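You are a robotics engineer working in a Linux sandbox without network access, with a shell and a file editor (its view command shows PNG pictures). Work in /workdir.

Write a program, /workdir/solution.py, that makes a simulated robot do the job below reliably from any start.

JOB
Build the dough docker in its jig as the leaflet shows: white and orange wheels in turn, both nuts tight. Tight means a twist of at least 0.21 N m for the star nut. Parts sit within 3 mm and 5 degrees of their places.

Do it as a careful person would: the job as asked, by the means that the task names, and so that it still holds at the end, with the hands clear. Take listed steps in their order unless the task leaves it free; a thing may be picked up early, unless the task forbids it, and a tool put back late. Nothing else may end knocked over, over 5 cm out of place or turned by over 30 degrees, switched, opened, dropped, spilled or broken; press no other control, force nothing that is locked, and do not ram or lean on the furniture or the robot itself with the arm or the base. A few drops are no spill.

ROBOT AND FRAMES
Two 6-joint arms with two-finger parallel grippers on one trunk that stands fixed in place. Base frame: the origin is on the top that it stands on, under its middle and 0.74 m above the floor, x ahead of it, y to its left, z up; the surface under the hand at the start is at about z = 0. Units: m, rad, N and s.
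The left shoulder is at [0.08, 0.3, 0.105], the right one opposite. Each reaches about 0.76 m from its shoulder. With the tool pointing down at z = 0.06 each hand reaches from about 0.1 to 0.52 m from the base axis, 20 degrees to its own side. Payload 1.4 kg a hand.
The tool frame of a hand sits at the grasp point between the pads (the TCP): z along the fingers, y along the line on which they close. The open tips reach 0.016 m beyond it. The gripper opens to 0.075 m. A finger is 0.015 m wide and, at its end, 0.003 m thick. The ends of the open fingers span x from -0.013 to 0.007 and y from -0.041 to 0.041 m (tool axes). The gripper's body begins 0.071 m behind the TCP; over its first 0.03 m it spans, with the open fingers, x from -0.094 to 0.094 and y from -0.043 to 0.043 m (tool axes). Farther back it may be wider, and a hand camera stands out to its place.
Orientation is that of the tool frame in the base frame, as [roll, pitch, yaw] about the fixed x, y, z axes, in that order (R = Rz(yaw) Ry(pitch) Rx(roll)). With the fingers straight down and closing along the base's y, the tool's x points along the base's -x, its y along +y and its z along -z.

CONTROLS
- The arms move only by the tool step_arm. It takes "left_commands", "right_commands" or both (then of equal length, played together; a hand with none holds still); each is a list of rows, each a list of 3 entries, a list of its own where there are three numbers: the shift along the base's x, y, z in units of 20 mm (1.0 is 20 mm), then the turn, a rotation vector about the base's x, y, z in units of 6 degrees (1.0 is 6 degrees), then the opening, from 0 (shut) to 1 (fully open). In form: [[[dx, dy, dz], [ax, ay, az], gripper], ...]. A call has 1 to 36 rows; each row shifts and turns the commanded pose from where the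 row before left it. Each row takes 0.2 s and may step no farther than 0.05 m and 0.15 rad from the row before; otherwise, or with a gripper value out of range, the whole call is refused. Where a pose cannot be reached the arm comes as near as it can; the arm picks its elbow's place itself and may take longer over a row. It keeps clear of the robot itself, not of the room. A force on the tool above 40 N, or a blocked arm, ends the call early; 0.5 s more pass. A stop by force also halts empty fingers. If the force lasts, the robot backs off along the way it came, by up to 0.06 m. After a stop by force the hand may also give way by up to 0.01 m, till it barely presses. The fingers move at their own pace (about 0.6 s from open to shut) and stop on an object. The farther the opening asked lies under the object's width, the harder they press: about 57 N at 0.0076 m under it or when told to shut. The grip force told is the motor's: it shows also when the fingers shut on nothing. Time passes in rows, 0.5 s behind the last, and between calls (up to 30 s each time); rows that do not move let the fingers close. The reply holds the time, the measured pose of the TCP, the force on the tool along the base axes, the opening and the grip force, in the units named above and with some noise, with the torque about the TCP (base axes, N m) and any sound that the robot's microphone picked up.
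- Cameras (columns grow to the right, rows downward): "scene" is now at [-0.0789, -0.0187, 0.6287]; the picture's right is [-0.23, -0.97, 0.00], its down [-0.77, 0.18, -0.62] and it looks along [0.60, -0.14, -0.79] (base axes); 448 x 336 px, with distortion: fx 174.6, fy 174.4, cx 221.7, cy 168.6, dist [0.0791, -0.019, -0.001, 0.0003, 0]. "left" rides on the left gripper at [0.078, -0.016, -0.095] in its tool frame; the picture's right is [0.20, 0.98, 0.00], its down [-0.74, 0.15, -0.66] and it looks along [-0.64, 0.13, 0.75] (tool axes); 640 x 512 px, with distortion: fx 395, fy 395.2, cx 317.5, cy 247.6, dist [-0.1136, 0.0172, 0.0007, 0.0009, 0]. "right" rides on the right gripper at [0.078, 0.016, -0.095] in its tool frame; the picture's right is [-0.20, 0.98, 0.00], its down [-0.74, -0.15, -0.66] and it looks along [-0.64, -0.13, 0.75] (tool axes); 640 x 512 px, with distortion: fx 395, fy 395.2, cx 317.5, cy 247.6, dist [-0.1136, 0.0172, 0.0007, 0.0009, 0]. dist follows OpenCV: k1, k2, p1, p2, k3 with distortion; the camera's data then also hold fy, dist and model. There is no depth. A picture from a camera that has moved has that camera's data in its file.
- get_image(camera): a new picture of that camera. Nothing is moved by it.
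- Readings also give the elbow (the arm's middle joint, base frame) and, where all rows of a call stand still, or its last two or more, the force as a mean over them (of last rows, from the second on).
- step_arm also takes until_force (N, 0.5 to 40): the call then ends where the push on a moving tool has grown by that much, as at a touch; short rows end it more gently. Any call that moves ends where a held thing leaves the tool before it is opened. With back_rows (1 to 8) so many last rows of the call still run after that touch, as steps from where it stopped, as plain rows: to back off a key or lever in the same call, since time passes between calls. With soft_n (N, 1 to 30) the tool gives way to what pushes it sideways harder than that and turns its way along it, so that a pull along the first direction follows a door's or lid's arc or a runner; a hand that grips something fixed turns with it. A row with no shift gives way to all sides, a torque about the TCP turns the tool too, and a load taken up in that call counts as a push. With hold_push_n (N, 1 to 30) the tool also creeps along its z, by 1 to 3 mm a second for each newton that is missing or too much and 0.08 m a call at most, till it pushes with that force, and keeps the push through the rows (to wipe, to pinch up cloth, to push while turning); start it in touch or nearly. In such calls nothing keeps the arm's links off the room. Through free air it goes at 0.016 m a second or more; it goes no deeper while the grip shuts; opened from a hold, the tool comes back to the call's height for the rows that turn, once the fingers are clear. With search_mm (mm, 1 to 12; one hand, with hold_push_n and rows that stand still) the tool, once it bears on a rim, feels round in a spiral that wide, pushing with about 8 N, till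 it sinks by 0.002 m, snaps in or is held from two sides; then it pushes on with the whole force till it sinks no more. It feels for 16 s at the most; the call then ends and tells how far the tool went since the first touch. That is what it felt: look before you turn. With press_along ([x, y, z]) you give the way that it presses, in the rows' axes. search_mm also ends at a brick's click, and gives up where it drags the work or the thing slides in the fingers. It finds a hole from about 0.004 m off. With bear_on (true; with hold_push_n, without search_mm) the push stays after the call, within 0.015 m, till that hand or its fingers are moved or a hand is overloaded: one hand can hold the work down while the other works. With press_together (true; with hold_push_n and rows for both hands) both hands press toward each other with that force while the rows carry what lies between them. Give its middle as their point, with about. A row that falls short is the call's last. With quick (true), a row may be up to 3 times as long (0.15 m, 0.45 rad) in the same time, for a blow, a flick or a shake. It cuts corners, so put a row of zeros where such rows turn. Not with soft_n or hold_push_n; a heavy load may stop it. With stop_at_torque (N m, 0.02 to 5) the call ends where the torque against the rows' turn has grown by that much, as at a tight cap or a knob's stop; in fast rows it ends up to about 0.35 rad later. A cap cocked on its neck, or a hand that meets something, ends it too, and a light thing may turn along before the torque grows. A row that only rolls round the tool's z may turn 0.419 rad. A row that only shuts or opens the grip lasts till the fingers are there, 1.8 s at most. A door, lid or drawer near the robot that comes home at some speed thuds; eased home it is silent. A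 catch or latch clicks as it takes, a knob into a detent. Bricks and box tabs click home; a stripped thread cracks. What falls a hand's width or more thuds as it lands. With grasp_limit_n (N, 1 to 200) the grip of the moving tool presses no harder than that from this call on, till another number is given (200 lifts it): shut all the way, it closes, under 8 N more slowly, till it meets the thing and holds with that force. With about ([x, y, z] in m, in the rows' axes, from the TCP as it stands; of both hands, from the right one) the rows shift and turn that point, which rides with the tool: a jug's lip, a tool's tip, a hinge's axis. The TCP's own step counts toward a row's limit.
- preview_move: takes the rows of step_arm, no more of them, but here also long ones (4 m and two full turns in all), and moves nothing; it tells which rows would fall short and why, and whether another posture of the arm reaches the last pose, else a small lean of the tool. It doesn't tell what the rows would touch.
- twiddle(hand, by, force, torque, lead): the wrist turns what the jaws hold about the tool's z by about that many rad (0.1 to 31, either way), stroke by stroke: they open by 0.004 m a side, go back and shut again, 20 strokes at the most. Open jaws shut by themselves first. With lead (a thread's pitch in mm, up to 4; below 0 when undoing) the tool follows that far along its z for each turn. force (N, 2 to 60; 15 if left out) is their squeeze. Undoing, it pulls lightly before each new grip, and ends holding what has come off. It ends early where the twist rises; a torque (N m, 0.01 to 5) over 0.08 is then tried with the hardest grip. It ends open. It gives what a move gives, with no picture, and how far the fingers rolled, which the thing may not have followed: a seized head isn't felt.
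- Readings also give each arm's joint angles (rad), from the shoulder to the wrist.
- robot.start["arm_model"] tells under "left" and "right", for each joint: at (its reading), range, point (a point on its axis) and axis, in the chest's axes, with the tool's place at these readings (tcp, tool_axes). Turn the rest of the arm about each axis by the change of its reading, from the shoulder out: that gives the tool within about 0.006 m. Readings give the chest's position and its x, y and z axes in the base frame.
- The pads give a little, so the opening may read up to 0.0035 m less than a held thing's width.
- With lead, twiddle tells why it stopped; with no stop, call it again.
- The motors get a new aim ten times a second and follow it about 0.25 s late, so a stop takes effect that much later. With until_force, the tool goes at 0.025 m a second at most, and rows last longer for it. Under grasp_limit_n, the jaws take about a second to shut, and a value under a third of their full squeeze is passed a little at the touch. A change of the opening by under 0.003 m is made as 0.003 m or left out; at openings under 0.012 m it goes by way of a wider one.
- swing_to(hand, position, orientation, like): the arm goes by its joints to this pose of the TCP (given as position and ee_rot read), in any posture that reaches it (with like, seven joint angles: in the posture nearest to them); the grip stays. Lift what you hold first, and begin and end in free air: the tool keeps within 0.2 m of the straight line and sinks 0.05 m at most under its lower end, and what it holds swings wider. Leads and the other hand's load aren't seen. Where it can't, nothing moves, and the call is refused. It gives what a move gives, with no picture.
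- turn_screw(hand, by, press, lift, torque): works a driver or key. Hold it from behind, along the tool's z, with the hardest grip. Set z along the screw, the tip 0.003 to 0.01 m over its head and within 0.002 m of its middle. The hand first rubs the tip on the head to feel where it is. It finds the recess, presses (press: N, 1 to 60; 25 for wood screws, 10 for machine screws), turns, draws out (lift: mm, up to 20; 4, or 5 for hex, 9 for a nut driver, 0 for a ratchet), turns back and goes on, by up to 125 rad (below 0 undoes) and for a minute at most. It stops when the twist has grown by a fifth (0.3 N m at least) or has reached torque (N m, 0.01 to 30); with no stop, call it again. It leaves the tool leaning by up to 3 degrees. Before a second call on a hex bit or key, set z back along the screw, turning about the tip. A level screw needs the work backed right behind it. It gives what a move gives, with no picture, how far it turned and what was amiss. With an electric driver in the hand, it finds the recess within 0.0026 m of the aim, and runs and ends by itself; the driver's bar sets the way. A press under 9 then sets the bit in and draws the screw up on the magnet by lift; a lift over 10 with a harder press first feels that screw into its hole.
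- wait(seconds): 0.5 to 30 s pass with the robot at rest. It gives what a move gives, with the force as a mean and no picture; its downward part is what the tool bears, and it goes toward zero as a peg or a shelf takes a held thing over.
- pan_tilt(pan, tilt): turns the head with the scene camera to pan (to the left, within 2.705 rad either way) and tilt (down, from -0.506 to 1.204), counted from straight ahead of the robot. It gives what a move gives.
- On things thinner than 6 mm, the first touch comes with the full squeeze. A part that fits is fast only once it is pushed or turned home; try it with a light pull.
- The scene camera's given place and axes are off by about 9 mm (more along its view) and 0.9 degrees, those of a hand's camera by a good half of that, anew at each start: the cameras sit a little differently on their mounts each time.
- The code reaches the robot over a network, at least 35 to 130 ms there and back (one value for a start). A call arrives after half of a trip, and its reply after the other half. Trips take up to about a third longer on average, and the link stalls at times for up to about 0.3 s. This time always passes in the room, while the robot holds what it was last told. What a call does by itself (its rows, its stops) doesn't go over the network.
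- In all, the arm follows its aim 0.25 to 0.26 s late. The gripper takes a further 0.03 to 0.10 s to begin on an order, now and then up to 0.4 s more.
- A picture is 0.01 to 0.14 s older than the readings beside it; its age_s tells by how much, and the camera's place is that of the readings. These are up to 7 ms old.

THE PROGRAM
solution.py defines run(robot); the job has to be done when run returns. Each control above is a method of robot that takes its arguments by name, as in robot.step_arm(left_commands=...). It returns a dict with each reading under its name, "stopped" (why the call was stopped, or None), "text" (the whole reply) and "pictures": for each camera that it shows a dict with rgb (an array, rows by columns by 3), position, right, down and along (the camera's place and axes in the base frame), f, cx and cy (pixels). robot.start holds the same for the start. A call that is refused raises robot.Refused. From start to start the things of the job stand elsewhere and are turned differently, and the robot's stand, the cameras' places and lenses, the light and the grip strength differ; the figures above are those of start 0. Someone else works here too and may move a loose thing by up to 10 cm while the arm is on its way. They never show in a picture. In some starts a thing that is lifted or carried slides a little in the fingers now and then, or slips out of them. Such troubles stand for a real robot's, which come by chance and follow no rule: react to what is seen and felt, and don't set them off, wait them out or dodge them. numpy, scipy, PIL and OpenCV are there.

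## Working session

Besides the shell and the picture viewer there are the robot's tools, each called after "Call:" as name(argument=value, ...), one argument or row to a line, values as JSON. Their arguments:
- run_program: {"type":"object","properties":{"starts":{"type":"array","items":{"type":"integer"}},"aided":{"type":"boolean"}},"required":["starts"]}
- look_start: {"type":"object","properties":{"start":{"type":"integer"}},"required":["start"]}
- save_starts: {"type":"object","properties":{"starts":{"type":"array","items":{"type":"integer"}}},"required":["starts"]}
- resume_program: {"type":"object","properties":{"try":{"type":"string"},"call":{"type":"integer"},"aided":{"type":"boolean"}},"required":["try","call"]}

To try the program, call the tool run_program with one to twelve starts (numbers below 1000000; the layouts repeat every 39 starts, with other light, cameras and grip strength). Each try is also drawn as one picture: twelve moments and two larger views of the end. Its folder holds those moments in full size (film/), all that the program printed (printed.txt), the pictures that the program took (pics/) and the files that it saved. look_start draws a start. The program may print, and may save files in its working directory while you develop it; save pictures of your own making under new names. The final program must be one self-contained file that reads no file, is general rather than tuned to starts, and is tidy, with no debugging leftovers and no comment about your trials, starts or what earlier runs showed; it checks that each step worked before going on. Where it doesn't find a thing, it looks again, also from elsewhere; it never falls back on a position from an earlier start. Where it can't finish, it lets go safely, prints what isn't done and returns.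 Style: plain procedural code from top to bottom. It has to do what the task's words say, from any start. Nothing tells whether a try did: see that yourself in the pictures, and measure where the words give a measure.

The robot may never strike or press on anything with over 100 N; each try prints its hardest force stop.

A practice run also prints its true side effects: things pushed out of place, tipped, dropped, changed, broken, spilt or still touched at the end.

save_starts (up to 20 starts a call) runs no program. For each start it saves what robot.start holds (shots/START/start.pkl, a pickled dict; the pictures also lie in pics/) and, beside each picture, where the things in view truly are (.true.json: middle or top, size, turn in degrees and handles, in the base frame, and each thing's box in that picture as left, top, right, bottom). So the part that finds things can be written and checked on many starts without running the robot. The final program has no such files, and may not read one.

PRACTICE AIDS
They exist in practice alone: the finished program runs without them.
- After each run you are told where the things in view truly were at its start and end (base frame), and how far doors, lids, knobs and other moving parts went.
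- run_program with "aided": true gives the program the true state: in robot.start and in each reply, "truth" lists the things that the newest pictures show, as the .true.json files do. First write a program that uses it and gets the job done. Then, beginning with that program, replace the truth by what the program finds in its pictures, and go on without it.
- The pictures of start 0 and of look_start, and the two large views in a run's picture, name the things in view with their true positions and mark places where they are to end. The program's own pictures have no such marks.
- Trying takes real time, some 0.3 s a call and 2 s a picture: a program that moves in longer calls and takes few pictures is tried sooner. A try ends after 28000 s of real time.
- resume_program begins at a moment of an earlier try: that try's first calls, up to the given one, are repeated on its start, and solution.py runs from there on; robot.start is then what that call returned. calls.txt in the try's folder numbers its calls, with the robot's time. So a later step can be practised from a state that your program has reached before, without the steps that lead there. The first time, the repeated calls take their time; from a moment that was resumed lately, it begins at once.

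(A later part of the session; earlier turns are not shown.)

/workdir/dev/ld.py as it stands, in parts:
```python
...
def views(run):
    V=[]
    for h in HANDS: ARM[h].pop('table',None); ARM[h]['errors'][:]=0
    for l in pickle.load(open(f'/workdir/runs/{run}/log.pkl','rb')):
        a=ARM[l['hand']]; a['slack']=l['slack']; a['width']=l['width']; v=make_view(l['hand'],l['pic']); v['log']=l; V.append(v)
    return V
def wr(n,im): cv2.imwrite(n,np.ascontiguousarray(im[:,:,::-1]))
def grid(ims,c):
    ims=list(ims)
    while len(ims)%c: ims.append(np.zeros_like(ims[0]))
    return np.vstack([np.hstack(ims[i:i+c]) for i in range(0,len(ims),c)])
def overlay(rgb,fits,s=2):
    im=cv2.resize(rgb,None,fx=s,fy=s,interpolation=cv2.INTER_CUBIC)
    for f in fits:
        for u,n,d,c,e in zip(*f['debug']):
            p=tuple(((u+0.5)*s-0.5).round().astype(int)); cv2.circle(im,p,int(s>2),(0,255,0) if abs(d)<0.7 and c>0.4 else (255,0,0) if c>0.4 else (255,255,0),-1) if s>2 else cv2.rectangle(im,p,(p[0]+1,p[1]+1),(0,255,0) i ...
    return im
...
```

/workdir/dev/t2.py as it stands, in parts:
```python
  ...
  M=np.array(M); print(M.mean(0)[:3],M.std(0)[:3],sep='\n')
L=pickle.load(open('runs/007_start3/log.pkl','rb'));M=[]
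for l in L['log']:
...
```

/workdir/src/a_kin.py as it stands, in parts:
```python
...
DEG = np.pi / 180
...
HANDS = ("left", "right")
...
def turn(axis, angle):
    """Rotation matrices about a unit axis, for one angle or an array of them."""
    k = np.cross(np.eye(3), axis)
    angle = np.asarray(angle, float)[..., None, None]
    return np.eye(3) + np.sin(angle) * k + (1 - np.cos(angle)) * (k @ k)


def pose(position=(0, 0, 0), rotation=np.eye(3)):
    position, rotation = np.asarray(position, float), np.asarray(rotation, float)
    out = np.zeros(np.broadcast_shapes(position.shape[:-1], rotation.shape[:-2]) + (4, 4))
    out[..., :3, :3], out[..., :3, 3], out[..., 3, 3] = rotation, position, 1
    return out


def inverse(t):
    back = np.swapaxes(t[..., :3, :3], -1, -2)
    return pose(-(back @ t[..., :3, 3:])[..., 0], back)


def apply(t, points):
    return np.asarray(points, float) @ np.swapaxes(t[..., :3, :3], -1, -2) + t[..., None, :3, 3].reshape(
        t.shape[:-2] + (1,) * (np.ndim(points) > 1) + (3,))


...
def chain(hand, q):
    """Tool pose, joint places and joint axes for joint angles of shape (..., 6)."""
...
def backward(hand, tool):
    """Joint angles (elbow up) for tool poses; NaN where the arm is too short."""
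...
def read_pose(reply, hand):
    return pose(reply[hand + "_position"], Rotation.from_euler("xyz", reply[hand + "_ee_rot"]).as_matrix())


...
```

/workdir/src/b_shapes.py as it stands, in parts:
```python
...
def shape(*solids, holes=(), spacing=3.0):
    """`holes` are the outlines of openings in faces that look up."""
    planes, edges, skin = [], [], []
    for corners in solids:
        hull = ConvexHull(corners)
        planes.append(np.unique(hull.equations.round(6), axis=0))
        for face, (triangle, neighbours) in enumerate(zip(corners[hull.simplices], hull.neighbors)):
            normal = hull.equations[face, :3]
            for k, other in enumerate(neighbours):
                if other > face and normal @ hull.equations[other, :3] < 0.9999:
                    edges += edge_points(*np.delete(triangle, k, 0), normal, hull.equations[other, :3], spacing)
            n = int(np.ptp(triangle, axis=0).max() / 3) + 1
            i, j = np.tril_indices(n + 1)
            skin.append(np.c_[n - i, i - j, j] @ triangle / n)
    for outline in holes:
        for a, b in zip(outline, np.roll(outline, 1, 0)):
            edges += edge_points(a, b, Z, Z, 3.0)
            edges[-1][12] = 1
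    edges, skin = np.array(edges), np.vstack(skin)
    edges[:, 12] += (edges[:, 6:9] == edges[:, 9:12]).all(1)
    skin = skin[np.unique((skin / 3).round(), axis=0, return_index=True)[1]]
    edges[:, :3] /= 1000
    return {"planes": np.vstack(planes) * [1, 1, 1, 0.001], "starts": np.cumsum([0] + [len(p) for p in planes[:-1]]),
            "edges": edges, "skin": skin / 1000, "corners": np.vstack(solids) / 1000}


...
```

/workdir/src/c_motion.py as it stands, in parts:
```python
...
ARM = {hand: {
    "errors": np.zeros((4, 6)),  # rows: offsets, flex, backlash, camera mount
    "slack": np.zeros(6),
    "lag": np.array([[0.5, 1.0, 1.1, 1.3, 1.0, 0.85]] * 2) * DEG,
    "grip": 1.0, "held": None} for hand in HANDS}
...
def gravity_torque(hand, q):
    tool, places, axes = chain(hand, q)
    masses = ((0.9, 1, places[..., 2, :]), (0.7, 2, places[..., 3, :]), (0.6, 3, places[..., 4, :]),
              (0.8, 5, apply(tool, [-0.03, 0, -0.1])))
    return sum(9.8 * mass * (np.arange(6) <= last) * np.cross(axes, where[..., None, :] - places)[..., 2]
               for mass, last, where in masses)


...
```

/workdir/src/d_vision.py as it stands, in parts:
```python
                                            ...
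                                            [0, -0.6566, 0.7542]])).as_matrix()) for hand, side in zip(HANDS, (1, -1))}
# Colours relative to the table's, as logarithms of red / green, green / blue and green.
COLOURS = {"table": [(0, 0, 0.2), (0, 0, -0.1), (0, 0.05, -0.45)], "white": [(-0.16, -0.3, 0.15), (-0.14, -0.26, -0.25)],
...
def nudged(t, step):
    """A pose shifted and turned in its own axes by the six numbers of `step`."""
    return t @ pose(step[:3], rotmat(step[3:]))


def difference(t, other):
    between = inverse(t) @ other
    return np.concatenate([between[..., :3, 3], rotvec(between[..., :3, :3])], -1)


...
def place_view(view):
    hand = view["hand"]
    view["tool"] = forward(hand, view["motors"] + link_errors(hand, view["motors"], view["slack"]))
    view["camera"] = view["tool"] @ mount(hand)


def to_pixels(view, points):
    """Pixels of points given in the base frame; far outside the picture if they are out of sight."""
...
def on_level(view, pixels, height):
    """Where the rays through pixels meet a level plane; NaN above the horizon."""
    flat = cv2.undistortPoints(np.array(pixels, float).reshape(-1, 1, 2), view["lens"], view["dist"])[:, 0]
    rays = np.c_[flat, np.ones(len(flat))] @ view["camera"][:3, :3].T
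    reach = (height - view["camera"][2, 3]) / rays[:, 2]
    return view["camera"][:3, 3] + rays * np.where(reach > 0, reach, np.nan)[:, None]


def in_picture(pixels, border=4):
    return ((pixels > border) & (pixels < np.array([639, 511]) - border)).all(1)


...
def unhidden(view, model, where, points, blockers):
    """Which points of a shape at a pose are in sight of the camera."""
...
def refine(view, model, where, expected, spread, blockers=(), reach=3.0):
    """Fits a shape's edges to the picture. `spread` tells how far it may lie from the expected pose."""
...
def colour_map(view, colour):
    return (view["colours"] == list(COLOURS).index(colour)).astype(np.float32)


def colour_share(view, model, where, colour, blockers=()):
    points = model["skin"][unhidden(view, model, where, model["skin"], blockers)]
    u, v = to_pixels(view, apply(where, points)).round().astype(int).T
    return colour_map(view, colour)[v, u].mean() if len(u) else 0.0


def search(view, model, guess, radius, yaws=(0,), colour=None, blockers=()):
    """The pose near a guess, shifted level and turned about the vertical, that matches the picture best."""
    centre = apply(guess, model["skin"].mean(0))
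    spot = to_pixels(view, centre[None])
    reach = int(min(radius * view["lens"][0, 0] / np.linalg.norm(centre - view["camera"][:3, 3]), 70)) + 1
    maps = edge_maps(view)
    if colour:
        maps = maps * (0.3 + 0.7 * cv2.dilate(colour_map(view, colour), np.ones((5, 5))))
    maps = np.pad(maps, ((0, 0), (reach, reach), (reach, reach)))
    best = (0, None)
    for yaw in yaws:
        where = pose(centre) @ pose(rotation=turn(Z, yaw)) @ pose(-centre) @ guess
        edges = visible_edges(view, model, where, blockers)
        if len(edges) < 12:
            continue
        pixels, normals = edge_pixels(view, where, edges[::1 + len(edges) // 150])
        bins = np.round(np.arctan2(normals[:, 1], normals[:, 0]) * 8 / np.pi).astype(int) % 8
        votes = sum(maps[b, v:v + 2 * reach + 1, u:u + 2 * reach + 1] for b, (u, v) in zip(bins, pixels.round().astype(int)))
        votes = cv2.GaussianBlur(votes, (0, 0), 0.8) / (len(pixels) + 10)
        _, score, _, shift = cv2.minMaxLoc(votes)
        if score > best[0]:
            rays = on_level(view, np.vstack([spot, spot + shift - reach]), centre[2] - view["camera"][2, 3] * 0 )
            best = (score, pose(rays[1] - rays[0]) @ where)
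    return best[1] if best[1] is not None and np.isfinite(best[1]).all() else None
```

```bash
cd /workdir; python3 - <<'EOF'
s=open('src/d_vision.py').read()
i=s.index('MOUNT = '); j=s.index('# Colours relative')
s=s[:i]+'''MOUNT = {"left": pose([0.0778, -0.0161, -0.0946], turn(Z, 78.3 * DEG) @ turn(X, -41.03 * DEG)),
         "right": pose([0.0779, 0.0161, -0.0952], turn(Z, 101.7 * DEG) @ turn(X, -41.03 * DEG))}
'''+s[j:]
s=s.replace('centre[2] - view["camera"][2, 3] * 0 )','centre[2])')
s+='''

def blobs(view, colour, height, least, most):
    """Middles (at a height) of the patches of a colour that are between `least` and `most` square millimetres big."""
    mask = cv2.morphologyEx(colour_map(view, colour).astype(np.uint8), cv2.MORPH_OPEN, np.ones((5, 5)))
    _, _, stats, middles = cv2.connectedComponentsWithStats(mask)
    found = []
    for area, spot in zip(stats[1:, 4], on_level(view, middles, height)[1:]):
        size = area * (1000 * np.linalg.norm(spot - view["camera"][:3, 3]) / view["lens"][0, 0]) ** 2
        if least < size < most and 0 < spot[0] < 0.68 and abs(spot[1]) < 0.9:
            found.append(spot)
    return found


# For each kind: middle height, apparent size (mm2), yaws to try (degrees), search radius.
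LOOKS = {"jig": (0.02, 17000, range(-45, 46, 3), 0.06), "rack": (0.02, 11000, range(-45, 46, 3), 0.06),
         "handle": (0.08, 3500, range(-45, 46, 5), 0.06), "side arm": (0.006, 1900, range(-90, 90, 6), 0.015),
         "wheel": (0.014, 1100, range(0, 36, 6), 0.008), "nut": (0.012, 750, range(0, 60, 15), 0.006)}
KINDS = (("wheel", "white"), ("wheel", "orange"), ("side arm", "blue"), ("nut", "black"))


def standing(sink, lean):
    """How far a thing on the table may lie from a first guess."""
    return np.array([0.02, 0.02, sink, lean, lean, 0.3])


def fit_near(view, kind, colour, guess, radius, yaws, spread, blockers=()):
    """The fitted thing near a guess, or None if the picture does not bear it out."""
    model = SHAPES[kind]
    where = search(view, model, guess, radius, yaws, colour, blockers)
    fit = None if where is None else refine(view, model, where, where, spread, blockers, 3 + 250 * min(spread[2], 0.02))
    if fit and fit["score"] > 0.5 and colour_share(view, model, fit["pose"], colour, blockers) > 0.5:
        return dict(fit, kind=kind, colour=colour)
    return None


def detect(view, kind, colour, spread, blockers=()):
    """All things of a kind that stand on the table in this view."""
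    height, size, yaws, radius = LOOKS[kind]
    middle = SHAPES[kind]["skin"].mean(0) * [1, 1, 0] - 0.021 * (kind == "handle") * Z
    fits = [fit_near(view, kind, colour, pose(spot * [1, 1, 0] - middle), radius, np.array(yaws) * DEG, spread, blockers)
            for spot in blobs(view, colour, height, 0.4 * size, 2.2 * size)]
    return [fit for fit in fits if fit]
'''
open('src/d_vision.py','w').write(s)
EOF
cat > src/e_calib.py <<'EOF'


# ---------------------------------------------------------------- calibrating arms and cameras
# Every sighting of the jig, of a part on the table and of the fingers tells something about the
# arms' errors. All of them are solved together with the jig's place by least squares.

VIEWS = []
WORLD = {"jig": None, "things": []}
ERROR_SPREAD = np.array([[2 * DEG] * 6, [0.1 * DEG] * 6, [0.05 * DEG] * 6, [0.004] * 3 + [0.5 * DEG] * 3]).ravel()
VIEW_SPREAD = np.array([0.06, 0.04, 0.04, 0.06, 0.06, 0.06]) * DEG
FIT_FLOOR = {"jig": [0.2, 0.2, 0.3, 2, 2, 1], "table": [1e3, 1e3, 1, 15, 15, 1e3], "fingers": [0.2, 0.2, 0.2, 2, 2, 2]}


def add_sighting(view, fit, anchor):
    """Keeps a fit as a measurement in the camera's frame. The anchor tells what is known of the true pose."""
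    covariance = np.linalg.inv(fit["information"] + np.eye(6))
    floor = np.diag((np.array(FIT_FLOOR[anchor]) / 1000) ** 2)
    if anchor == "table":
        floor[2, 2] = (0.004 * np.linalg.norm(fit["pose"][:3, 3] - view["camera"][:3, 3])) ** 2
    view["sightings"].append({"anchor": anchor, "seen": inverse(view["camera"]) @ fit["pose"],
                              "offset": covariance @ fit["pull"],
                              "whiten": np.linalg.cholesky(np.linalg.inv(covariance + floor)).T})
    if len(view["sightings"]) == 1:
        VIEWS.append(view)


def levelled(where, height=0.0):
    return pose([*where[:2, 3], height], turn(Z, np.arctan2(where[1, 0], where[0, 0])))


def effect(where, axes, pivots):
    """How turning about these axes moves a thing, as columns of six numbers in its own axes."""
    return np.c_[np.cross(axes, where[:3, 3] - pivots) @ where[:3, :3], axes @ where[:3, :3]].T


def view_equations(view):
    """Whitened misfits of a view's sightings and their slopes: by its arm's 24 errors, then the jig's x, y, yaw."""
    hand = view["hand"]
    place_view(view)
    _, places, axes = chain(hand, backward(hand, view["tool"]))
    camera, torque = view["camera"], gravity_torque(hand, view["motors"])
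    misfits, slopes = [], []
    for sighting in view["sightings"]:
        anchor, seen = sighting["anchor"], camera @ sighting["seen"]
        true = {"jig": WORLD["jig"], "table": levelled(seen), "fingers": view["tool"]}[anchor]
        by_joint = effect(seen, axes, places) * (anchor != "fingers")
        by_mount = np.c_[np.r_[seen[:3, :3].T @ camera[:3, :3], np.zeros((3, 3))],
                         effect(seen, camera[:3, :3].T, camera[:3, 3])]
        slope = np.c_[by_joint, by_joint * torque, by_joint * view["slack"], by_mount,
                      -np.eye(6)[:, [0, 1, 5]] * (anchor == "jig")]
        misfit = sighting["whiten"] @ (difference(seen, true) - sighting["offset"])
        slope = sighting["whiten"] @ slope
        wobble = slope[:, :6] * VIEW_SPREAD
        surprise = misfit @ np.linalg.solve(np.eye(6) + wobble @ wobble.T, misfit)
        sighting["surprise"] = surprise
        misfits.append((misfit, surprise))
        slopes.append(slope)
    return misfits, slopes


def calibrate(rounds=2, tolerance=25.0):
    for _ in range(rounds):
        errors = np.r_[ARM["left"]["errors"].ravel(), ARM["right"]["errors"].ravel(), 0, 0, 0]
        stiffness = np.r_[ERROR_SPREAD, ERROR_SPREAD, 1, 1, 1] ** -2.0
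        normal, pull = np.diag(stiffness), -stiffness * errors
        for view in VIEWS:
            misfits, slopes = view_equations(view)
            trust = [1 / np.sqrt(1 + surprise / tolerance) for _, surprise in misfits]
            misfit = np.concatenate([m * t for (m, _), t in zip(misfits, trust)])
            slope = np.vstack([s * t for s, t in zip(slopes, trust)])
            wobble = slope[:, :6] * VIEW_SPREAD
            weighted = np.linalg.solve(np.eye(len(slope)) + wobble @ wobble.T, slope).T
            columns = np.r_[np.arange(24) + 24 * HANDS.index(view["hand"]), 48:51]
            normal[np.ix_(columns, columns)] += weighted @ slope
            pull[columns] += weighted @ misfit
        step = np.linalg.solve(normal, pull)
        for i, hand in enumerate(HANDS):
            ARM[hand]["errors"] += step[24 * i:24 * i + 24].reshape(4, 6)
        if WORLD["jig"] is not None:
            WORLD["jig"] = nudged(WORLD["jig"], np.r_[step[48:50], 0, 0, 0, step[50]])
    WORLD["normal"] = normal
    for view in VIEWS:
        place_view(view)
EOF
cat > dev/t5.py <<'EOF'
exec(open('dev/ld.py').read())
def cal(run,verbose=True):
    VIEWS.clear(); WORLD['jig']=None
    V=[v for v in views(run) if v['log']['tag']!='again']
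    for stage,(sink,lean) in enumerate(((0.02,0.05),(0.006,0.02),(0.003,0.01))):
        t=time.time(); VIEWS.clear()
        for v in V:
            v['sightings']=[]; place_view(v); v['fits']=[]
            for k,c in KINDS:
                for f in detect(v,k,c,standing(sink,lean)): add_sighting(v,f,'table'); v['fits'].append(f)
            if stage:
                for f in detect(v,'jig','brown',standing(sink,lean)):
                    if WORLD['jig'] is None: WORLD['jig']=levelled(f['pose'])
                    add_sighting(v,f,'jig'); v['fits'].append(f)
        t1=time.time(); calibrate(2,1e4); calibrate(4)
        print(run,stage,'t %.1f %.1f'%(t1-t,time.time()-t1),sum(len(v['fits']) for v in V),sum(f['kind']=='jig' for v in V for f in v['fits']),np.percentile([s['surprise'] for v in V for s in v['sightings']],[50,90,100]))
    sd=np.sqrt(np.diag(np.linalg.inv(WORLD['normal'])))
    for i,h in enumerate(HANDS):
        e=ARM[h]['errors']; s=sd[24*i:24*i+24].reshape(4,6); print(h,e[0]/DEG,s[0]/DEG,e[1]/DEG,e[2]/DEG,e[3,:3]*1000,s[3,:3]*1000,e[3,3:]/DEG)
    print('jig',WORLD['jig'][:2,3]*1000,np.degrees(np.arctan2(WORLD['jig'][1,0],WORLD['jig'][0,0])))
    return V
if __name__=='__main__':
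  for r in sys.argv[1:]:
    V=cal('009_start'+r)
    T={tuple(t['centre']):t for v in V for t in v['log']['truth']}; C=np.array(list(T)); E={}
    for v in V:
        for f,s in zip(v['fits'],v['sightings']):
            p=(v['camera']@s['seen'])[:3,3]
            if f['kind']!='jig': i=np.linalg.norm(C[:,:2]-p[:2],axis=1).argmin(); E.setdefault((v['hand'][0],f['kind'],f['colour'],*C[i,:2].tolist()),[]).append(np.r_[(p-C[i]*[1,1,0])*1000,f['score']])
    for k,e in E.items(): print(k,len(e),np.mean(e,0),np.std(e,0))
    wr('dev/m.png',grid([overlay(V[i]['log']['pic']['rgb'][:340],V[i]['fits'],1.5) for i in (3,4,5,11)],2))
EOF
python3 dev/t5.py 34 33
```

```text
009_start34 0 t 4.4 0.2 53 0 [  1.59   6.21 394.66]
009_start34 1 t 4.8 0.2 69 11 [     1.12      5.24 331218.66]
009_start34 2 t 4.7 0.2 61 9 [0.62 2.81 7.43]
left [-0.63 -0.18 -0.33  1.81  2.06 -4.17] [0.22 0.48 0.79 0.43 0.17 0.52] [ 0.   -0.02 -0.01  0.    0.01  0.  ] [ 0.   -0.01 -0.03  0.    0.01  0.03] [ 1.1   5.84 -1.87] [1.27 1.33 1.59] [ 0.14 -0.06 -0.46]
right [ 0.35 -0.11  0.13  0.9   0.93 -3.52] [0.24 0.45 0.79 0.48 0.16 0.52] [ 0.   -0.03 -0.01 -0.01  0.02  0.  ] [ 0.02 -0.02  0.05 -0.01  0.01  0.02] [3.35 5.5  0.53] [1.25 1.24 1.84] [0.12 0.75 0.23]
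jig [368.4  29.9] 0.3756846897559021
('l', 'wheel', 'orange', 0.439, 0.147) 7 [-3.26 -0.43 -1.43  0.58] [2.22 1.   1.   0.03]
('r', 'wheel', 'white', 0.461, -0.061) 6 [-3.25  1.83 -1.65  0.78] [2.48 1.8  1.12 0.06]
('l', 'wheel', 'white', 0.261, 0.249) 7 [-5.96 -0.08  0.65  0.79] [0.79 0.82 0.95 0.04]
('l', 'wheel', 'white', 0.461, -0.061) 5 [-3.48 -1.82  0.66  0.67] [1.88 1.91 0.8  0.07]
('l', 'wheel', 'white', 0.192, 0.016) 2 [-6.09 -1.18  1.21  0.77] [0.74 0.47 0.37 0.04]
('l', 'wheel', 'orange', 0.207, 0.117) 2 [-6.49 -0.55 -0.89  0.63] [0.66 0.17 0.06 0.01]
('l', 'side arm', 'blue', 0.327, -0.081) 3 [-3.99 -2.48 -0.35  0.77] [1.08 1.27 0.56 0.13]
('l', 'side arm', 'blue', 0.154, -0.152) 1 [-4.14 -4.9   0.65  0.64] [0. 0. 0. 0.]
('l', 'nut', 'black', 0.223, -0.063) 1 [-1.46 -8.41 -4.57  0.66] [0. 0. 0. 0.]
('r', 'side arm', 'blue', 0.154, -0.152) 1 [-10.09  -1.05   0.57   0.77] [0. 0. 0. 0.]
('r', 'wheel', 'white', 0.192, 0.016) 3 [-5.65  0.72 -0.33  0.84] [1.17 2.17 0.51 0.04]
('r', 'wheel', 'white', 0.261, 0.249) 2 [-5.74  7.28  0.45  0.62] [2.14 3.93 0.62 0.03]
('r', 'wheel', 'orange', 0.439, 0.147) 4 [-4.03  3.32 -0.85  0.63] [1.85 2.63 0.38 0.04]
('r', 'wheel', 'orange', 0.207, 0.117) 3 [-6.2   2.08 -0.88  0.67] [1.23 2.74 0.54 0.02]
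('r', 'side arm', 'blue', 0.327, -0.081) 4 [-4.31 -0.43  0.18  0.9 ] [0.87 1.07 0.97 0.01]
('r', 'side arm', 'blue', 0.448, -0.213) 1 [31.39 10.47  0.41  0.55] [0. 0. 0. 0.]
009_start33 0 t 5.0 0.1 43 0 [ 1.49 10.68 63.56]
009_start33 1 t 6.4 0.2 54 9 [ 1.39  6.86 14.  ]
009_start33 2 t 5.9 0.2 54 11 [  0.73   4.32 137.44]
left [-0.75 -0.71  0.43 -0.21  1.26 -2.13] [0.48 0.35 0.66 0.38 0.11 0.49] [ 0.   -0.07  0.01 -0.07 -0.02 -0.  ] [-0.    0.    0.01  0.03 -0.03 -0.01] [-1.86 -0.99 -4.07] [1.11 0.85 1.4 ] [0.35 0.13 0.03]
right [-0.17  0.08  0.26  1.46 -1.47  1.1 ] [0.31 0.86 1.16 0.82 0.43 0.63] [ 0.   -0.01 -0.01  0.   -0.    0.  ] [ 0.07  0.05  0.03  0.02 -0.01  0.04] [ 1.76  5.68 -8.27] [3.33 2.85 2.9 ] [-0.65 -0.13 -0.1 ]
jig [373.8  427.94] -0.5109878892087276
('l', 'side arm', 'blue', 0.466, 0.287) 5 [-1.5  -3.39 -0.61  0.85] [2.39 0.46 0.33 0.14]
('l', 'wheel', 'white', 0.139, 0.531) 4 [-0.27  0.18  0.47  0.83] [1.26 0.75 0.47 0.07]
('l', 'wheel', 'white', 0.202, 0.431) 7 [-0.61 -0.13 -0.9   0.83] [1.2  0.9  0.64 0.07]
('l', 'wheel', 'orange', 0.337, 0.695) 3 [ 3.37 -0.22 -0.56  0.73] [0.94 0.33 0.37 0.02]
('l', 'wheel', 'orange', 0.302, 0.571) 2 [ 2.17 -1.59 -0.79  0.69] [0.72 0.43 0.7  0.04]
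('l', 'side arm', 'blue', 0.294, 0.305) 4 [-0.58 -2.14 -1.11  0.93] [0.41 0.53 1.19 0.01]
('l', 'wheel', 'white', 0.402, 0.575) 5 [ 3.2  -0.44 -1.11  0.83] [1.87 1.91 1.51 0.07]
('l', 'nut', 'black', 0.466, 0.287) 1 [110.    -3.53  -0.35   0.64] [0. 0. 0. 0.]
('l', 'nut', 'black', 0.186, 0.211) 1 [-1.73 -1.46 -0.79  0.83] [0. 0. 0. 0.]
('l', 'nut', 'black', 0.23, 0.343) 1 [ 1.86 -2.2  -0.46  0.84] [0. 0. 0. 0.]
('l', 'nut', 'black', 0.318, -0.46) 1 [  7.   -55.63  -0.73   0.6 ] [0. 0. 0. 0.]
('r', 'wheel', 'white', 0.402, 0.575) 3 [ 7.47 10.69 -3.12  0.51] [5.29 9.19 3.44 0.01]
('r', 'wheel', 'white', 0.202, 0.431) 2 [ 2.65  9.2  -2.89  0.62] [3.5  5.25 2.73 0.  ]
('r', 'wheel', 'white', 0.139, 0.531) 1 [-1.48  7.64 -1.07  0.56] [0. 0. 0. 0.]
('r', 'wheel', 'orange', 0.337, 0.695) 1 [ 1.    6.02 -1.36  0.51] [0. 0. 0. 0.]
('r', 'wheel', 'orange', 0.302, 0.571) 1 [ 2.27  2.67 -0.33  0.64] [0. 0. 0. 0.]
('r', 'side arm', 'blue', 0.466, 0.287) 1 [ 5.72 -6.28 -3.76  0.76] [0. 0. 0. 0.]
```

View /workdir/dev/m.png

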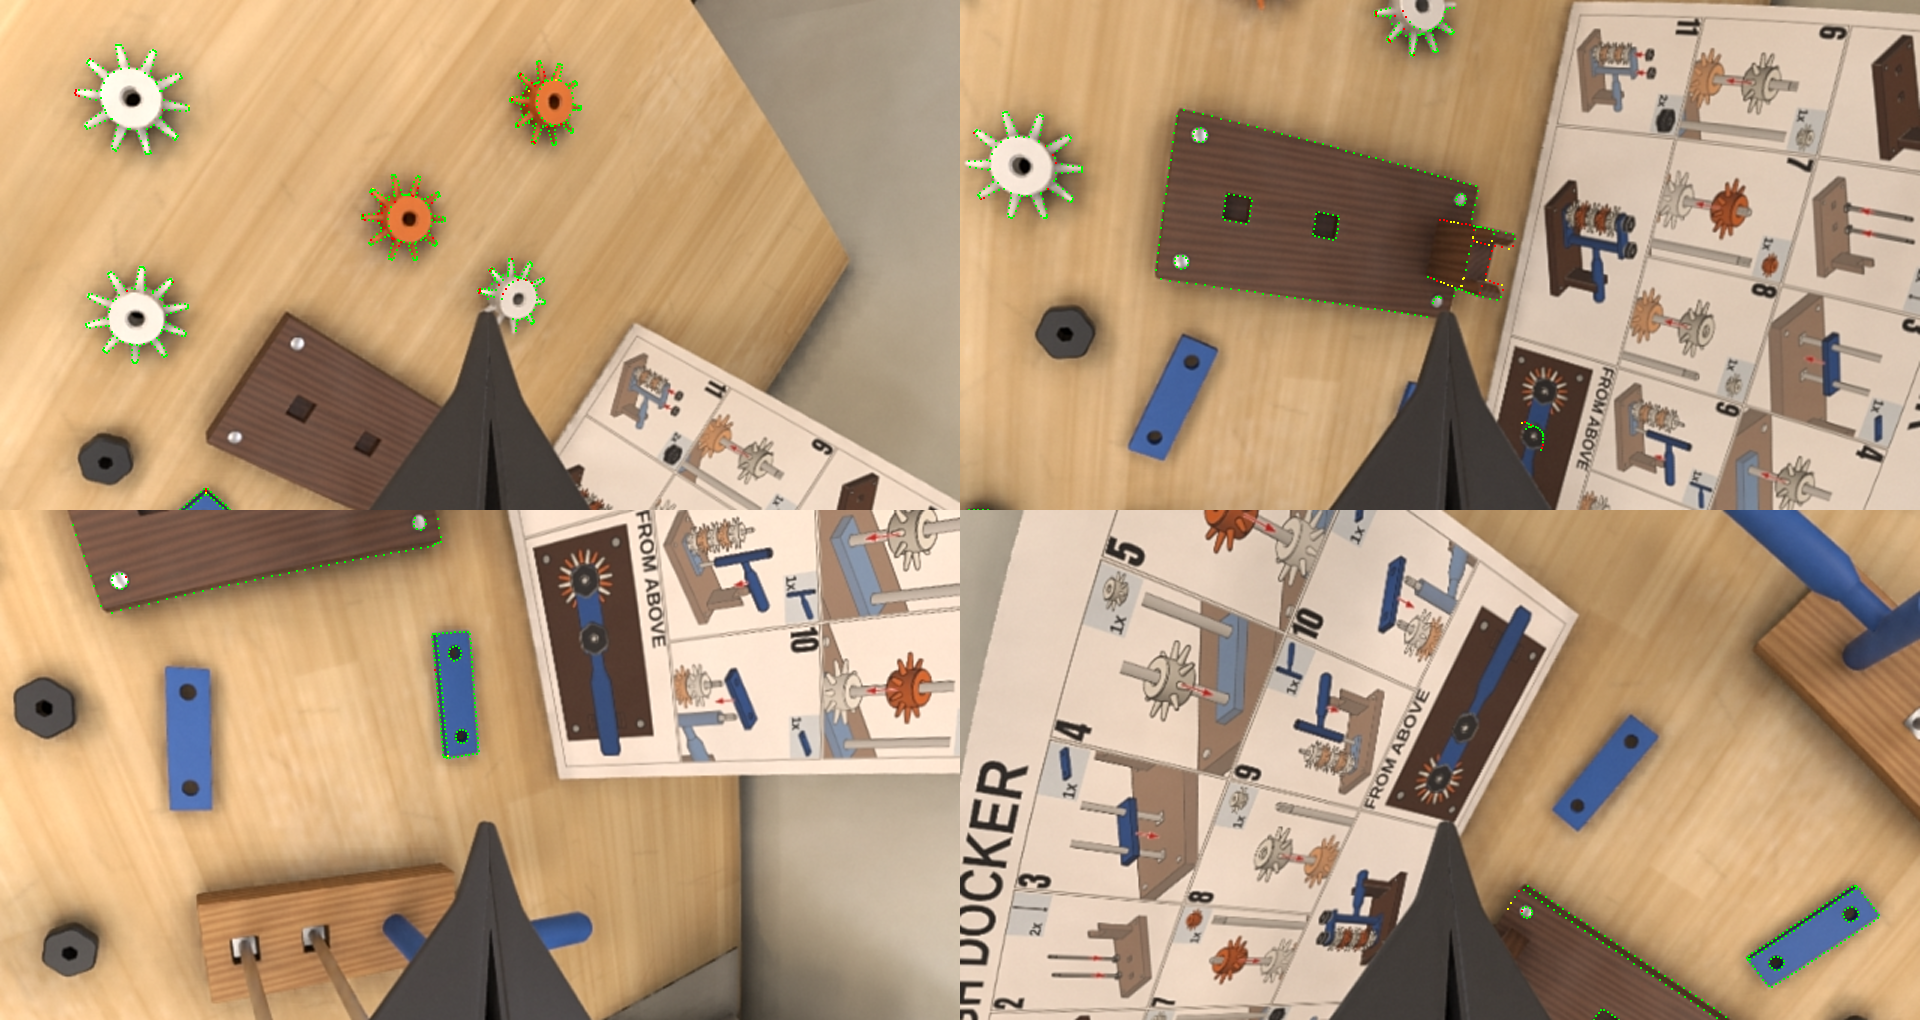

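```bash
cd /workdir; cat > dev/t6.py <<'EOF'
exec(open('dev/t5.py').read().split("if __name__")[0])
for r in sys.argv[1:]:
    V=cal('009_start'+r)
    T={tuple(t['centre']):t for v in V for t in v['log']['truth']}; S={}
    for v in V:
        if v['log']['tag'] not in 'AB': continue
        for c,t in T.items():
            k={'pin wheel':'wheel','star nut':'nut','side arm':'side arm'}.get(t['name'])
            if not k: continue
            g=pose([c[0],c[1],0],turn(Z,t['yaw']*DEG)); m=SHAPES[k]
            if np.linalg.norm(g[:3,3]-v['camera'][:3,3])>0.55 or not in_picture(to_pixels(v,g[None,:3,3]),30)[0] or unhidden(v,m,g,m['skin'],()).mean()<0.25: continue
            w=search(v,m,g,0.012); f=w is not None and refine(v,m,w,w,standing(0.003,0.01))
            if not f: continue
            P=m['skin'][unhidden(v,m,f['pose'],m['skin'],())]; u,vv=to_pixels(v,apply(f['pose'],P)).round().astype(int).T; tn=np.median(v['tones'][vv,u],0)
            key=(v['hand'][0],k,tn[0]>0.1)
            S.setdefault(key,[]).append(np.r_[tn,f['score'],np.bincount(v['colours'][vv,u],minlength=7)/len(u)])
    for k in sorted(S): a=np.array(S[k]); print(k,len(a),np.median(a,0),a[:,:4].min(0),a[:,:3].max(0))
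EOF
python3 dev/t6.py 33 0 34 5 | grep -v "^009\|^jig"
```

```text
left [-0.75 -0.71  0.43 -0.21  1.26 -2.13] [0.48 0.35 0.66 0.38 0.11 0.49] [ 0.   -0.07  0.01 -0.07 -0.02 -0.  ] [-0.    0.    0.01  0.03 -0.03 -0.01] [-1.86 -0.99 -4.07] [1.11 0.85 1.4 ] [0.35 0.13 0.03]
right [-0.17  0.08  0.26  1.46 -1.47  1.1 ] [0.31 0.86 1.16 0.82 0.43 0.63] [ 0.   -0.01 -0.01  0.   -0.    0.  ] [ 0.07  0.05  0.03  0.02 -0.01  0.04] [ 1.76  5.68 -8.27] [3.33 2.85 2.9 ] [-0.65 -0.13 -0.1 ]
('l', 'nut', np.False_) 9 [-0.04 -0.11 -0.83  0.81  0.35  0.    0.    0.    0.41  0.22  0.  ] [-0.04 -0.13 -1.09  0.76] [-0.03 -0.1  -0.65]
('l', 'side arm', np.False_) 9 [-0.4  -0.7  -0.51  0.93  0.    0.29  0.    0.54  0.16  0.    0.  ] [-0.5  -0.75 -0.66  0.92] [-0.27 -0.56 -0.38]
('l', 'wheel', np.False_) 11 [-0.1  -0.21 -0.03  0.86  0.12  0.87  0.    0.    0.01  0.    0.  ] [-0.12 -0.23 -0.19  0.71] [-0.09 -0.18  0.05]
('l', 'wheel', np.True_) 5 [ 0.37  0.28 -0.53  0.74  0.    0.    0.54  0.    0.    0.    0.46] [ 0.33  0.24 -0.55  0.71] [ 0.4   0.34 -0.49]
('r', 'nut', np.False_) 1 [-0.05 -0.12 -1.11  0.58  0.4   0.    0.    0.    0.46  0.15  0.  ] [-0.05 -0.12 -1.11  0.58] [-0.05 -0.12 -1.11]
left [-2.32 -0.15  0.27 -2.27  1.47 -0.65] [0.18 0.37 0.69 0.37 0.15 0.5 ] [ 0.   -0.01 -0.02  0.    0.    0.01] [ 0.01 -0.01  0.02  0.03  0.01 -0.07] [ 1.17 -2.16  2.67] [1.17 1.14 1.46] [-0.1  -0.58 -0.61]
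right [-2.03 -0.72  1.51  0.98  2.65 -1.27] [0.21 0.36 0.68 0.36 0.14 0.5 ] [ 0.   -0.04 -0.02 -0.01 -0.03  0.  ] [-0.02  0.03 -0.04  0.05 -0.    0.  ] [-1.27  0.39 -5.05] [1.16 0.99 1.42] [-0.3   0.14  0.06]
('l', 'nut', np.False_) 2 [-0.08 -0.15 -0.77  0.71  0.37  0.09  0.    0.    0.43  0.1   0.  ] [-0.08 -0.16 -0.88  0.68] [-0.07 -0.15 -0.66]
('l', 'side arm', np.False_) 3 [-0.57 -0.8  -0.41  0.83  0.01  0.4   0.    0.58  0.02  0.    0.  ] [-0.58 -0.81 -0.44  0.83] [-0.54 -0.79 -0.36]
('l', 'wheel', np.False_) 15 [-0.11 -0.24  0.13  0.84  0.07  0.92  0.    0.    0.    0.    0.  ] [-0.12 -0.26  0.03  0.74] [-0.11 -0.23  0.24]
('l', 'wheel', np.True_) 9 [ 0.34  0.24 -0.34  0.69  0.05  0.    0.46  0.    0.    0.    0.52] [ 0.32  0.21 -0.45  0.64] [ 0.38  0.3  -0.24]
('r', 'nut', np.False_) 6 [-0.05 -0.12 -0.89  0.86  0.35  0.    0.    0.    0.45  0.24  0.  ] [-0.06 -0.13 -1.2   0.78] [-0.02 -0.09 -0.86]
('r', 'side arm', np.False_) 13 [-0.37 -0.65 -0.48  0.94  0.    0.39  0.    0.5   0.11  0.    0.  ] [-0.49 -0.73 -0.56  0.74] [-0.27 -0.54 -0.42]
('r', 'wheel', np.False_) 7 [-0.1  -0.21 -0.1   0.84  0.12  0.86  0.    0.    0.01  0.    0.  ] [-0.1  -0.22 -0.2   0.77] [-0.1  -0.2  -0.09]
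('r', 'wheel', np.True_) 4 [ 0.4   0.34 -0.65  0.73  0.    0.    0.62  0.    0.    0.    0.38] [ 0.37  0.28 -0.71  0.71] [ 0.43  0.41 -0.59]
left [-0.63 -0.18 -0.33  1.81  2.06 -4.17] [0.22 0.48 0.79 0.43 0.17 0.52] [ 0.   -0.02 -0.01  0.    0.01  0.  ] [ 0.   -0.01 -0.03  0.    0.01  0.03] [ 1.1   5.84 -1.87] [1.27 1.33 1.59] [ 0.14 -0.06 -0.46]
right [ 0.35 -0.11  0.13  0.9   0.93 -3.52] [0.24 0.45 0.79 0.48 0.16 0.52] [ 0.   -0.03 -0.01 -0.01  0.02  0.  ] [ 0.02 -0.02  0.05 -0.01  0.01  0.02] [3.35 5.5  0.53] [1.25 1.24 1.84] [0.12 0.75 0.23]
('l', 'nut', np.False_) 4 [-0.04 -0.11 -0.86  0.83  0.32  0.    0.    0.    0.39  0.24  0.  ] [-0.05 -0.12 -0.93  0.72] [-0.03 -0.1  -0.73]
('l', 'side arm', np.False_) 2 [-0.42 -0.72 -0.59  0.86  0.    0.32  0.    0.53  0.14  0.01  0.  ] [-0.48 -0.74 -0.62  0.86] [-0.37 -0.69 -0.56]
('l', 'wheel', np.False_) 10 [-0.1  -0.21 -0.01  0.77  0.12  0.88  0.    0.    0.    0.    0.  ] [-0.1  -0.22 -0.15  0.65] [-0.09 -0.2   0.01]
('l', 'wheel', np.True_) 9 [ 0.36  0.28 -0.55  0.6   0.    0.    0.55  0.    0.    0.    0.44] [ 0.34  0.23 -0.63  0.53] [ 0.4   0.33 -0.39]
('r', 'nut', np.False_) 6 [-0.04 -0.1  -0.88  0.92  0.34  0.    0.    0.    0.39  0.25  0.  ] [-0.05 -0.13 -1.18  0.56] [-0.   -0.02 -0.56]
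('r', 'side arm', np.False_) 9 [-0.39 -0.69 -0.57  0.91  0.    0.31  0.    0.52  0.17  0.    0.  ] [-0.46 -0.74 -0.63  0.84] [-0.28 -0.58 -0.52]
('r', 'wheel', np.False_) 6 [-0.11 -0.22 -0.05  0.83  0.09  0.9   0.    0.    0.    0.    0.  ] [-0.12 -0.23 -0.13  0.66] [-0.1  -0.21  0.04]
('r', 'wheel', np.True_) 3 [ 0.4   0.34 -0.61  0.64  0.01  0.    0.63  0.    0.    0.    0.37] [ 0.37  0.31 -0.75  0.53] [ 0.41  0.38 -0.53]
left [ 0.15 -0.98  0.85 -0.33 -0.37 -2.45] [0.37 0.33 0.63 0.37 0.11 0.49] [ 0.   -0.05 -0.01 -0.09  0.01  0.01] [-0.02 -0.03 -0.1   0.08 -0.05 -0.01] [1.78 1.12 4.7 ] [1.05 0.91 1.32] [-0.11  0.22 -0.1 ]
right [ 0.14 -0.53  0.87 -1.54  0.41 -0.83] [0.28 0.8  1.06 0.7  0.29 0.59] [ 0.   -0.03 -0.02  0.01  0.01  0.  ] [ 0.02 -0.05 -0.03  0.02  0.    0.01] [ 4.11 -0.19  2.08] [3.01 2.23 2.68] [-0.17  0.13 -0.13]
('l', 'nut', np.False_) 8 [-0.04 -0.11 -0.74  0.81  0.36  0.03  0.    0.    0.39  0.19  0.  ] [-0.05 -0.14 -0.89  0.76] [-0.02 -0.09 -0.61]
('l', 'side arm', np.False_) 10 [-0.43 -0.69 -0.51  0.91  0.    0.25  0.    0.55  0.15  0.    0.  ] [-0.5  -0.74 -0.67  0.86] [-0.28 -0.56 -0.45]
('l', 'wheel', np.False_) 12 [-0.1  -0.2  -0.06  0.88  0.14  0.85  0.    0.    0.01  0.    0.  ] [-0.11 -0.21 -0.09  0.73] [-0.08 -0.18  0.  ]
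('l', 'wheel', np.True_) 4 [ 0.35  0.28 -0.52  0.71  0.01  0.    0.53  0.    0.    0.    0.46] [ 0.31  0.23 -0.63  0.67] [ 0.4   0.33 -0.47]
('r', 'nut', np.False_) 1 [-0.05 -0.12 -0.69  0.76  0.38  0.22  0.    0.    0.22  0.18  0.  ] [-0.05 -0.12 -0.69  0.76] [-0.05 -0.12 -0.69]
('r', 'side arm', np.False_) 4 [-0.49 -0.75 -0.65  0.91  0.    0.22  0.    0.59  0.19  0.01  0.  ] [-0.56 -0.78 -0.73  0.79] [-0.4  -0.68 -0.6 ]
('r', 'wheel', np.False_) 2 [-0.09 -0.2  -0.09  0.71  0.13  0.8   0.    0.05  0.01  0.01  0.  ] [-0.1  -0.21 -0.15  0.64] [-0.09 -0.2  -0.02]
('r', 'wheel', np.True_) 1 [ 0.4   0.36 -0.67  0.76  0.01  0.    0.62  0.    0.    0.    0.36] [ 0.4   0.36 -0.67  0.76] [ 0.4   0.36 -0.67]
```

```bash
cd /workdir; python3 - <<'EOF'
s=open('src/d_vision.py').read()
i=s.index('def colour_share'); j=s.index('def search')
s=s[:i]+'''def inner_pixels(view, model, where, blockers=()):
    """Rows and columns of pixels that surely show the shape at this pose."""
    mask = np.zeros((512, 640), np.uint8)
    for corners in model["solids"]:
        outline = cv2.convexHull(np.clip(to_pixels(view, apply(where, corners)), -5000, 5000).round().astype(np.int32))
        cv2.fillConvexPoly(mask, outline, 1)
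    points = model["skin"][unhidden(view, model, where, model["skin"], blockers)]
    u, v = to_pixels(view, apply(where, points)).round().astype(int).T
    inside = cv2.erode(mask, np.ones((7, 7)))[v, u] > 0
    return v[inside], u[inside]


def colour_share(view, model, where, colour, blockers=()):
    shown = colour_map(view, colour)[inner_pixels(view, model, where, blockers)]
    return shown.sum() / (len(shown) + 2)


'''+s[j:]
open('src/d_vision.py','w').write(s)
s=open('src/b_shapes.py').read()
s=s.replace('"corners": np.vstack(solids) / 1000}','"solids": [corners / 1000 for corners in solids]}')
open('src/b_shapes.py','w').write(s)
s=open('dev/t6.py').read()
s=s.replace("P=m['skin'][unhidden(v,m,f['pose'],m['skin'],())]; u,vv=to_pixels(v,apply(f['pose'],P)).round().astype(int).T;","vv,u=inner_pixels(v,m,f['pose'])\n            if len(u)<5: continue\n           ").replace("tn[0]>0.1","int(tn[0]>0.1)").replace("V=cal('009_start'+r)","V=cal('009_start'+r,False)")
open('dev/t6.py','w').write(s)
s=open('dev/t5.py').read()
s=s.replace("        print(run,stage","        if verbose: print(run,stage").replace("    sd=np.sqrt","    if not verbose: return V\n    sd=np.sqrt")
open('dev/t5.py','w').write(s)
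import pickle,sys,os,numpy as np
sys.path.insert(0,'src'); from a_kin import *
L=pickle.load(open('runs/007_start3/log.pkl','rb'))['log']; out=[]
for l in L:
    h=l['h']; q=backward(h,read_pose(l['read'],h)); c=backward(h,pose(*l['cmd'][h]))
    out.append(dict(hand=h,tag=l['tag'],pic=l['pic'],truth=l['truth'],motors=q,slack=np.clip((q-c)/(0.25*DEG),-1,1),width=l['read'][h+'_width']))
os.makedirs('runs/old7',exist_ok=True); pickle.dump(out,open('runs/old7/log.pkl','wb')); print([(i,o['hand'][0],o['tag'],round(o['width'],3)) for i,o in enumerate(out)])
EOF
python3 dev/t6.py 33 0 34 5 | cut -c1-170
```

```text
[(0, 'l', 'jig', 0.075), (1, 'l', 'jig', 0.075), (2, 'l', 'jig', 0.075), (3, 'l', 'jig', 0.075), (4, 'l', 'jig', 0.075), (5, 'l', 'jig', 0.075), (6, 'l', 'jig', 0.075), (7, 'l', 'jig', 0.075), (8, 'l', 'jig', 0.075), (9, 'l', 'jig', 0.075), (10, 'l', 'jig', 0.075), (11, 'l', 'jig', 0.075), (12, 'l', 'jig', 0.075), (13, 'l', 'jig', 0.075), (14, 'l', 'jig', 0.075), (15, 'l', 'jig', 0.075), (16, 'l', 'jig', 0.075), (17, 'l', 'jig', 0.075), (18, 'l', 'jig', 0.075), (19, 'l', 'jig', 0.075), (20, 'l', 'jig', 0.075), (21, 'l', 'jig', 0.075), (22, 'l', 'jig', 0.075), (23, 'l', 'jig', 0.075), (24, 'l', 'rack', 0.075), (25, 'l', 'rack', 0.075), (26, 'l', 'rack', 0.075), (27, 'l', 'rack', 0.075), (28, 'r', 'rack', 0.075), (29, 'r', 'rack', 0.075), (30, 'r', 'rack', 0.075), (31, 'r', 'grip', 0.075), (32, 'r', 'grip', 0.075), (33, 'r', 'grip', 0.075), (34, 'l', 'grip', 0.015), (35, 'r', 'grip', 0.075), (36, 'l', 'grip', 0.0)]
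('l', 'nut', 0) 9 [-0.15 -0.3  -0.86  0.81  0.    0.    0.    0.    0.97  0.    0.  ] [-0.16 -0.31 -1.17  0.76] [-0.14 -0.28 -0.66]
('l', 'side arm', 0) 9 [-0.56 -0.79 -0.5   0.93  0.    0.    0.    0.94  0.05  0.    0.  ] [-0.59 -0.8  -0.67  0.92] [-0.5  -0.75 -0.37]
('l', 'wheel', 0) 11 [-0.15 -0.26  0.12  0.86  0.    0.97  0.    0.    0.03  0.    0.  ] [-0.19 -0.27 -0.27  0.7 ] [-0.11 -0.23  0.32]
('l', 'wheel', 1) 5 [ 0.44  0.43 -0.49  0.74  0.    0.    1.    0.    0.    0.    0.  ] [ 0.41  0.35 -0.59  0.71] [ 0.46  0.45 -0.37]
('l', 'nut', 0) 2 [-0.18 -0.34 -0.88  0.74  0.    0.03  0.    0.    0.97  0.    0.  ] [-0.18 -0.34 -1.    0.71] [-0.17 -0.33 -0.76]
('l', 'side arm', 0) 3 [-0.63 -0.82 -0.42  0.87  0.    0.    0.    1.    0.    0.    0.  ] [-0.65 -0.84 -0.45  0.83] [-0.62 -0.82 -0.37]
('l', 'wheel', 0) 15 [-0.14 -0.29  0.29  0.84  0.    0.99  0.    0.    0.01  0.    0.  ] [-0.15 -0.3   0.2   0.73] [-0.13 -0.28  0.49]
('l', 'wheel', 1) 9 [ 0.41  0.39 -0.32  0.69  0.    0.    1.    0.    0.    0.    0.  ] [ 0.38  0.34 -0.47  0.64] [ 0.45  0.43 -0.19]
('r', 'nut', 0) 7 [-0.16 -0.31 -0.91  0.85  0.    0.    0.    0.    1.    0.    0.  ] [-0.16 -0.31 -1.32  0.78] [-0.15 -0.31 -0.7 ]
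('r', 'side arm', 0) 12 [-0.57 -0.79 -0.49  0.94  0.    0.    0.    0.94  0.05  0.    0.  ] [-0.61 -0.81 -0.57  0.74] [-0.53 -0.77 -0.41]
('r', 'wheel', 0) 7 [-0.13 -0.25  0.04  0.84  0.    0.96  0.    0.    0.04  0.    0.  ] [-0.14 -0.26 -0.17  0.77] [-0.12 -0.23  0.19]
('r', 'wheel', 1) 4 [ 0.48  0.5  -0.71  0.74  0.    0.    1.    0.    0.    0.    0.  ] [ 0.44  0.42 -0.82  0.71] [ 0.51  0.56 -0.47]
('l', 'nut', 0) 4 [-0.15 -0.3  -0.93  0.82  0.    0.    0.    0.    0.98  0.    0.  ] [-0.15 -0.3  -1.11  0.7 ] [-0.14 -0.3  -0.73]
('l', 'side arm', 0) 2 [-0.56 -0.79 -0.6   0.86  0.    0.    0.    0.96  0.04  0.    0.  ] [-0.58 -0.79 -0.62  0.86] [-0.54 -0.79 -0.57]
('l', 'wheel', 0) 10 [-0.13 -0.26  0.14  0.76  0.    0.98  0.    0.    0.02  0.    0.  ] [-0.14 -0.27 -0.04  0.65] [-0.12 -0.25  0.29]
('l', 'wheel', 1) 9 [ 0.44  0.4  -0.46  0.61  0.    0.    1.    0.    0.    0.    0.  ] [ 0.41  0.36 -0.66  0.54] [ 0.46  0.44 -0.27]
('r', 'nut', 0) 6 [-0.17 -0.31 -1.06  0.92  0.    0.    0.    0.    1.    0.    0.  ] [-0.17 -0.32 -1.44  0.6 ] [-0.02 -0.09 -1.01]
('r', 'side arm', 0) 9 [-0.59 -0.81 -0.58  0.91  0.    0.    0.    0.95  0.05  0.    0.  ] [-0.6  -0.81 -0.64  0.84] [-0.54 -0.79 -0.51]
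('r', 'wheel', 0) 6 [-0.14 -0.27  0.16  0.83  0.    0.99  0.    0.    0.01  0.    0.  ] [-0.15 -0.28  0.02  0.66] [-0.13 -0.25  0.31]
('r', 'wheel', 1) 3 [ 0.47  0.47 -0.64  0.65  0.    0.    1.    0.    0.    0.    0.  ] [ 0.46  0.46 -0.83  0.54] [ 0.5   0.56 -0.48]
('l', 'nut', 0) 8 [-0.14 -0.29 -0.76  0.81  0.    0.03  0.    0.    0.96  0.    0.  ] [-0.15 -0.3  -0.92  0.74] [-0.13 -0.28 -0.61]
('l', 'side arm', 0) 10 [-0.56 -0.76 -0.52  0.91  0.    0.    0.    0.95  0.05  0.    0.  ] [-0.62 -0.79 -0.67  0.87] [-0.49 -0.72 -0.45]
('l', 'wheel', 0) 12 [-0.14 -0.25  0.09  0.88  0.    0.97  0.    0.    0.03  0.    0.  ] [-0.16 -0.3  -0.01  0.73] [-0.11 -0.24  0.25]
('l', 'wheel', 1) 4 [ 0.42  0.41 -0.57  0.71  0.    0.    1.    0.    0.    0.    0.  ] [ 0.39  0.31 -0.68  0.67] [ 0.48  0.51 -0.45]
('r', 'nut', 0) 1 [-0.14 -0.3  -0.69  0.76  0.    0.49  0.    0.    0.51  0.    0.  ] [-0.14 -0.3  -0.69  0.76] [-0.14 -0.3  -0.69]
('r', 'side arm', 0) 4 [-0.64 -0.82 -0.65  0.9   0.    0.    0.    0.97  0.03  0.    0.  ] [-0.66 -0.83 -0.73  0.78] [-0.62 -0.81 -0.6 ]
('r', 'wheel', 0) 2 [-0.13 -0.25  0.05  0.71  0.    0.98  0.    0.    0.02  0.    0.  ] [-0.13 -0.25 -0.01  0.64] [-0.12 -0.24  0.11]
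('r', 'wheel', 1) 1 [ 0.49  0.52 -0.87  0.76  0.    0.    1.    0.    0.    0.    0.  ] [ 0.49  0.52 -0.87  0.76] [ 0.49  0.52 -0.87]
```

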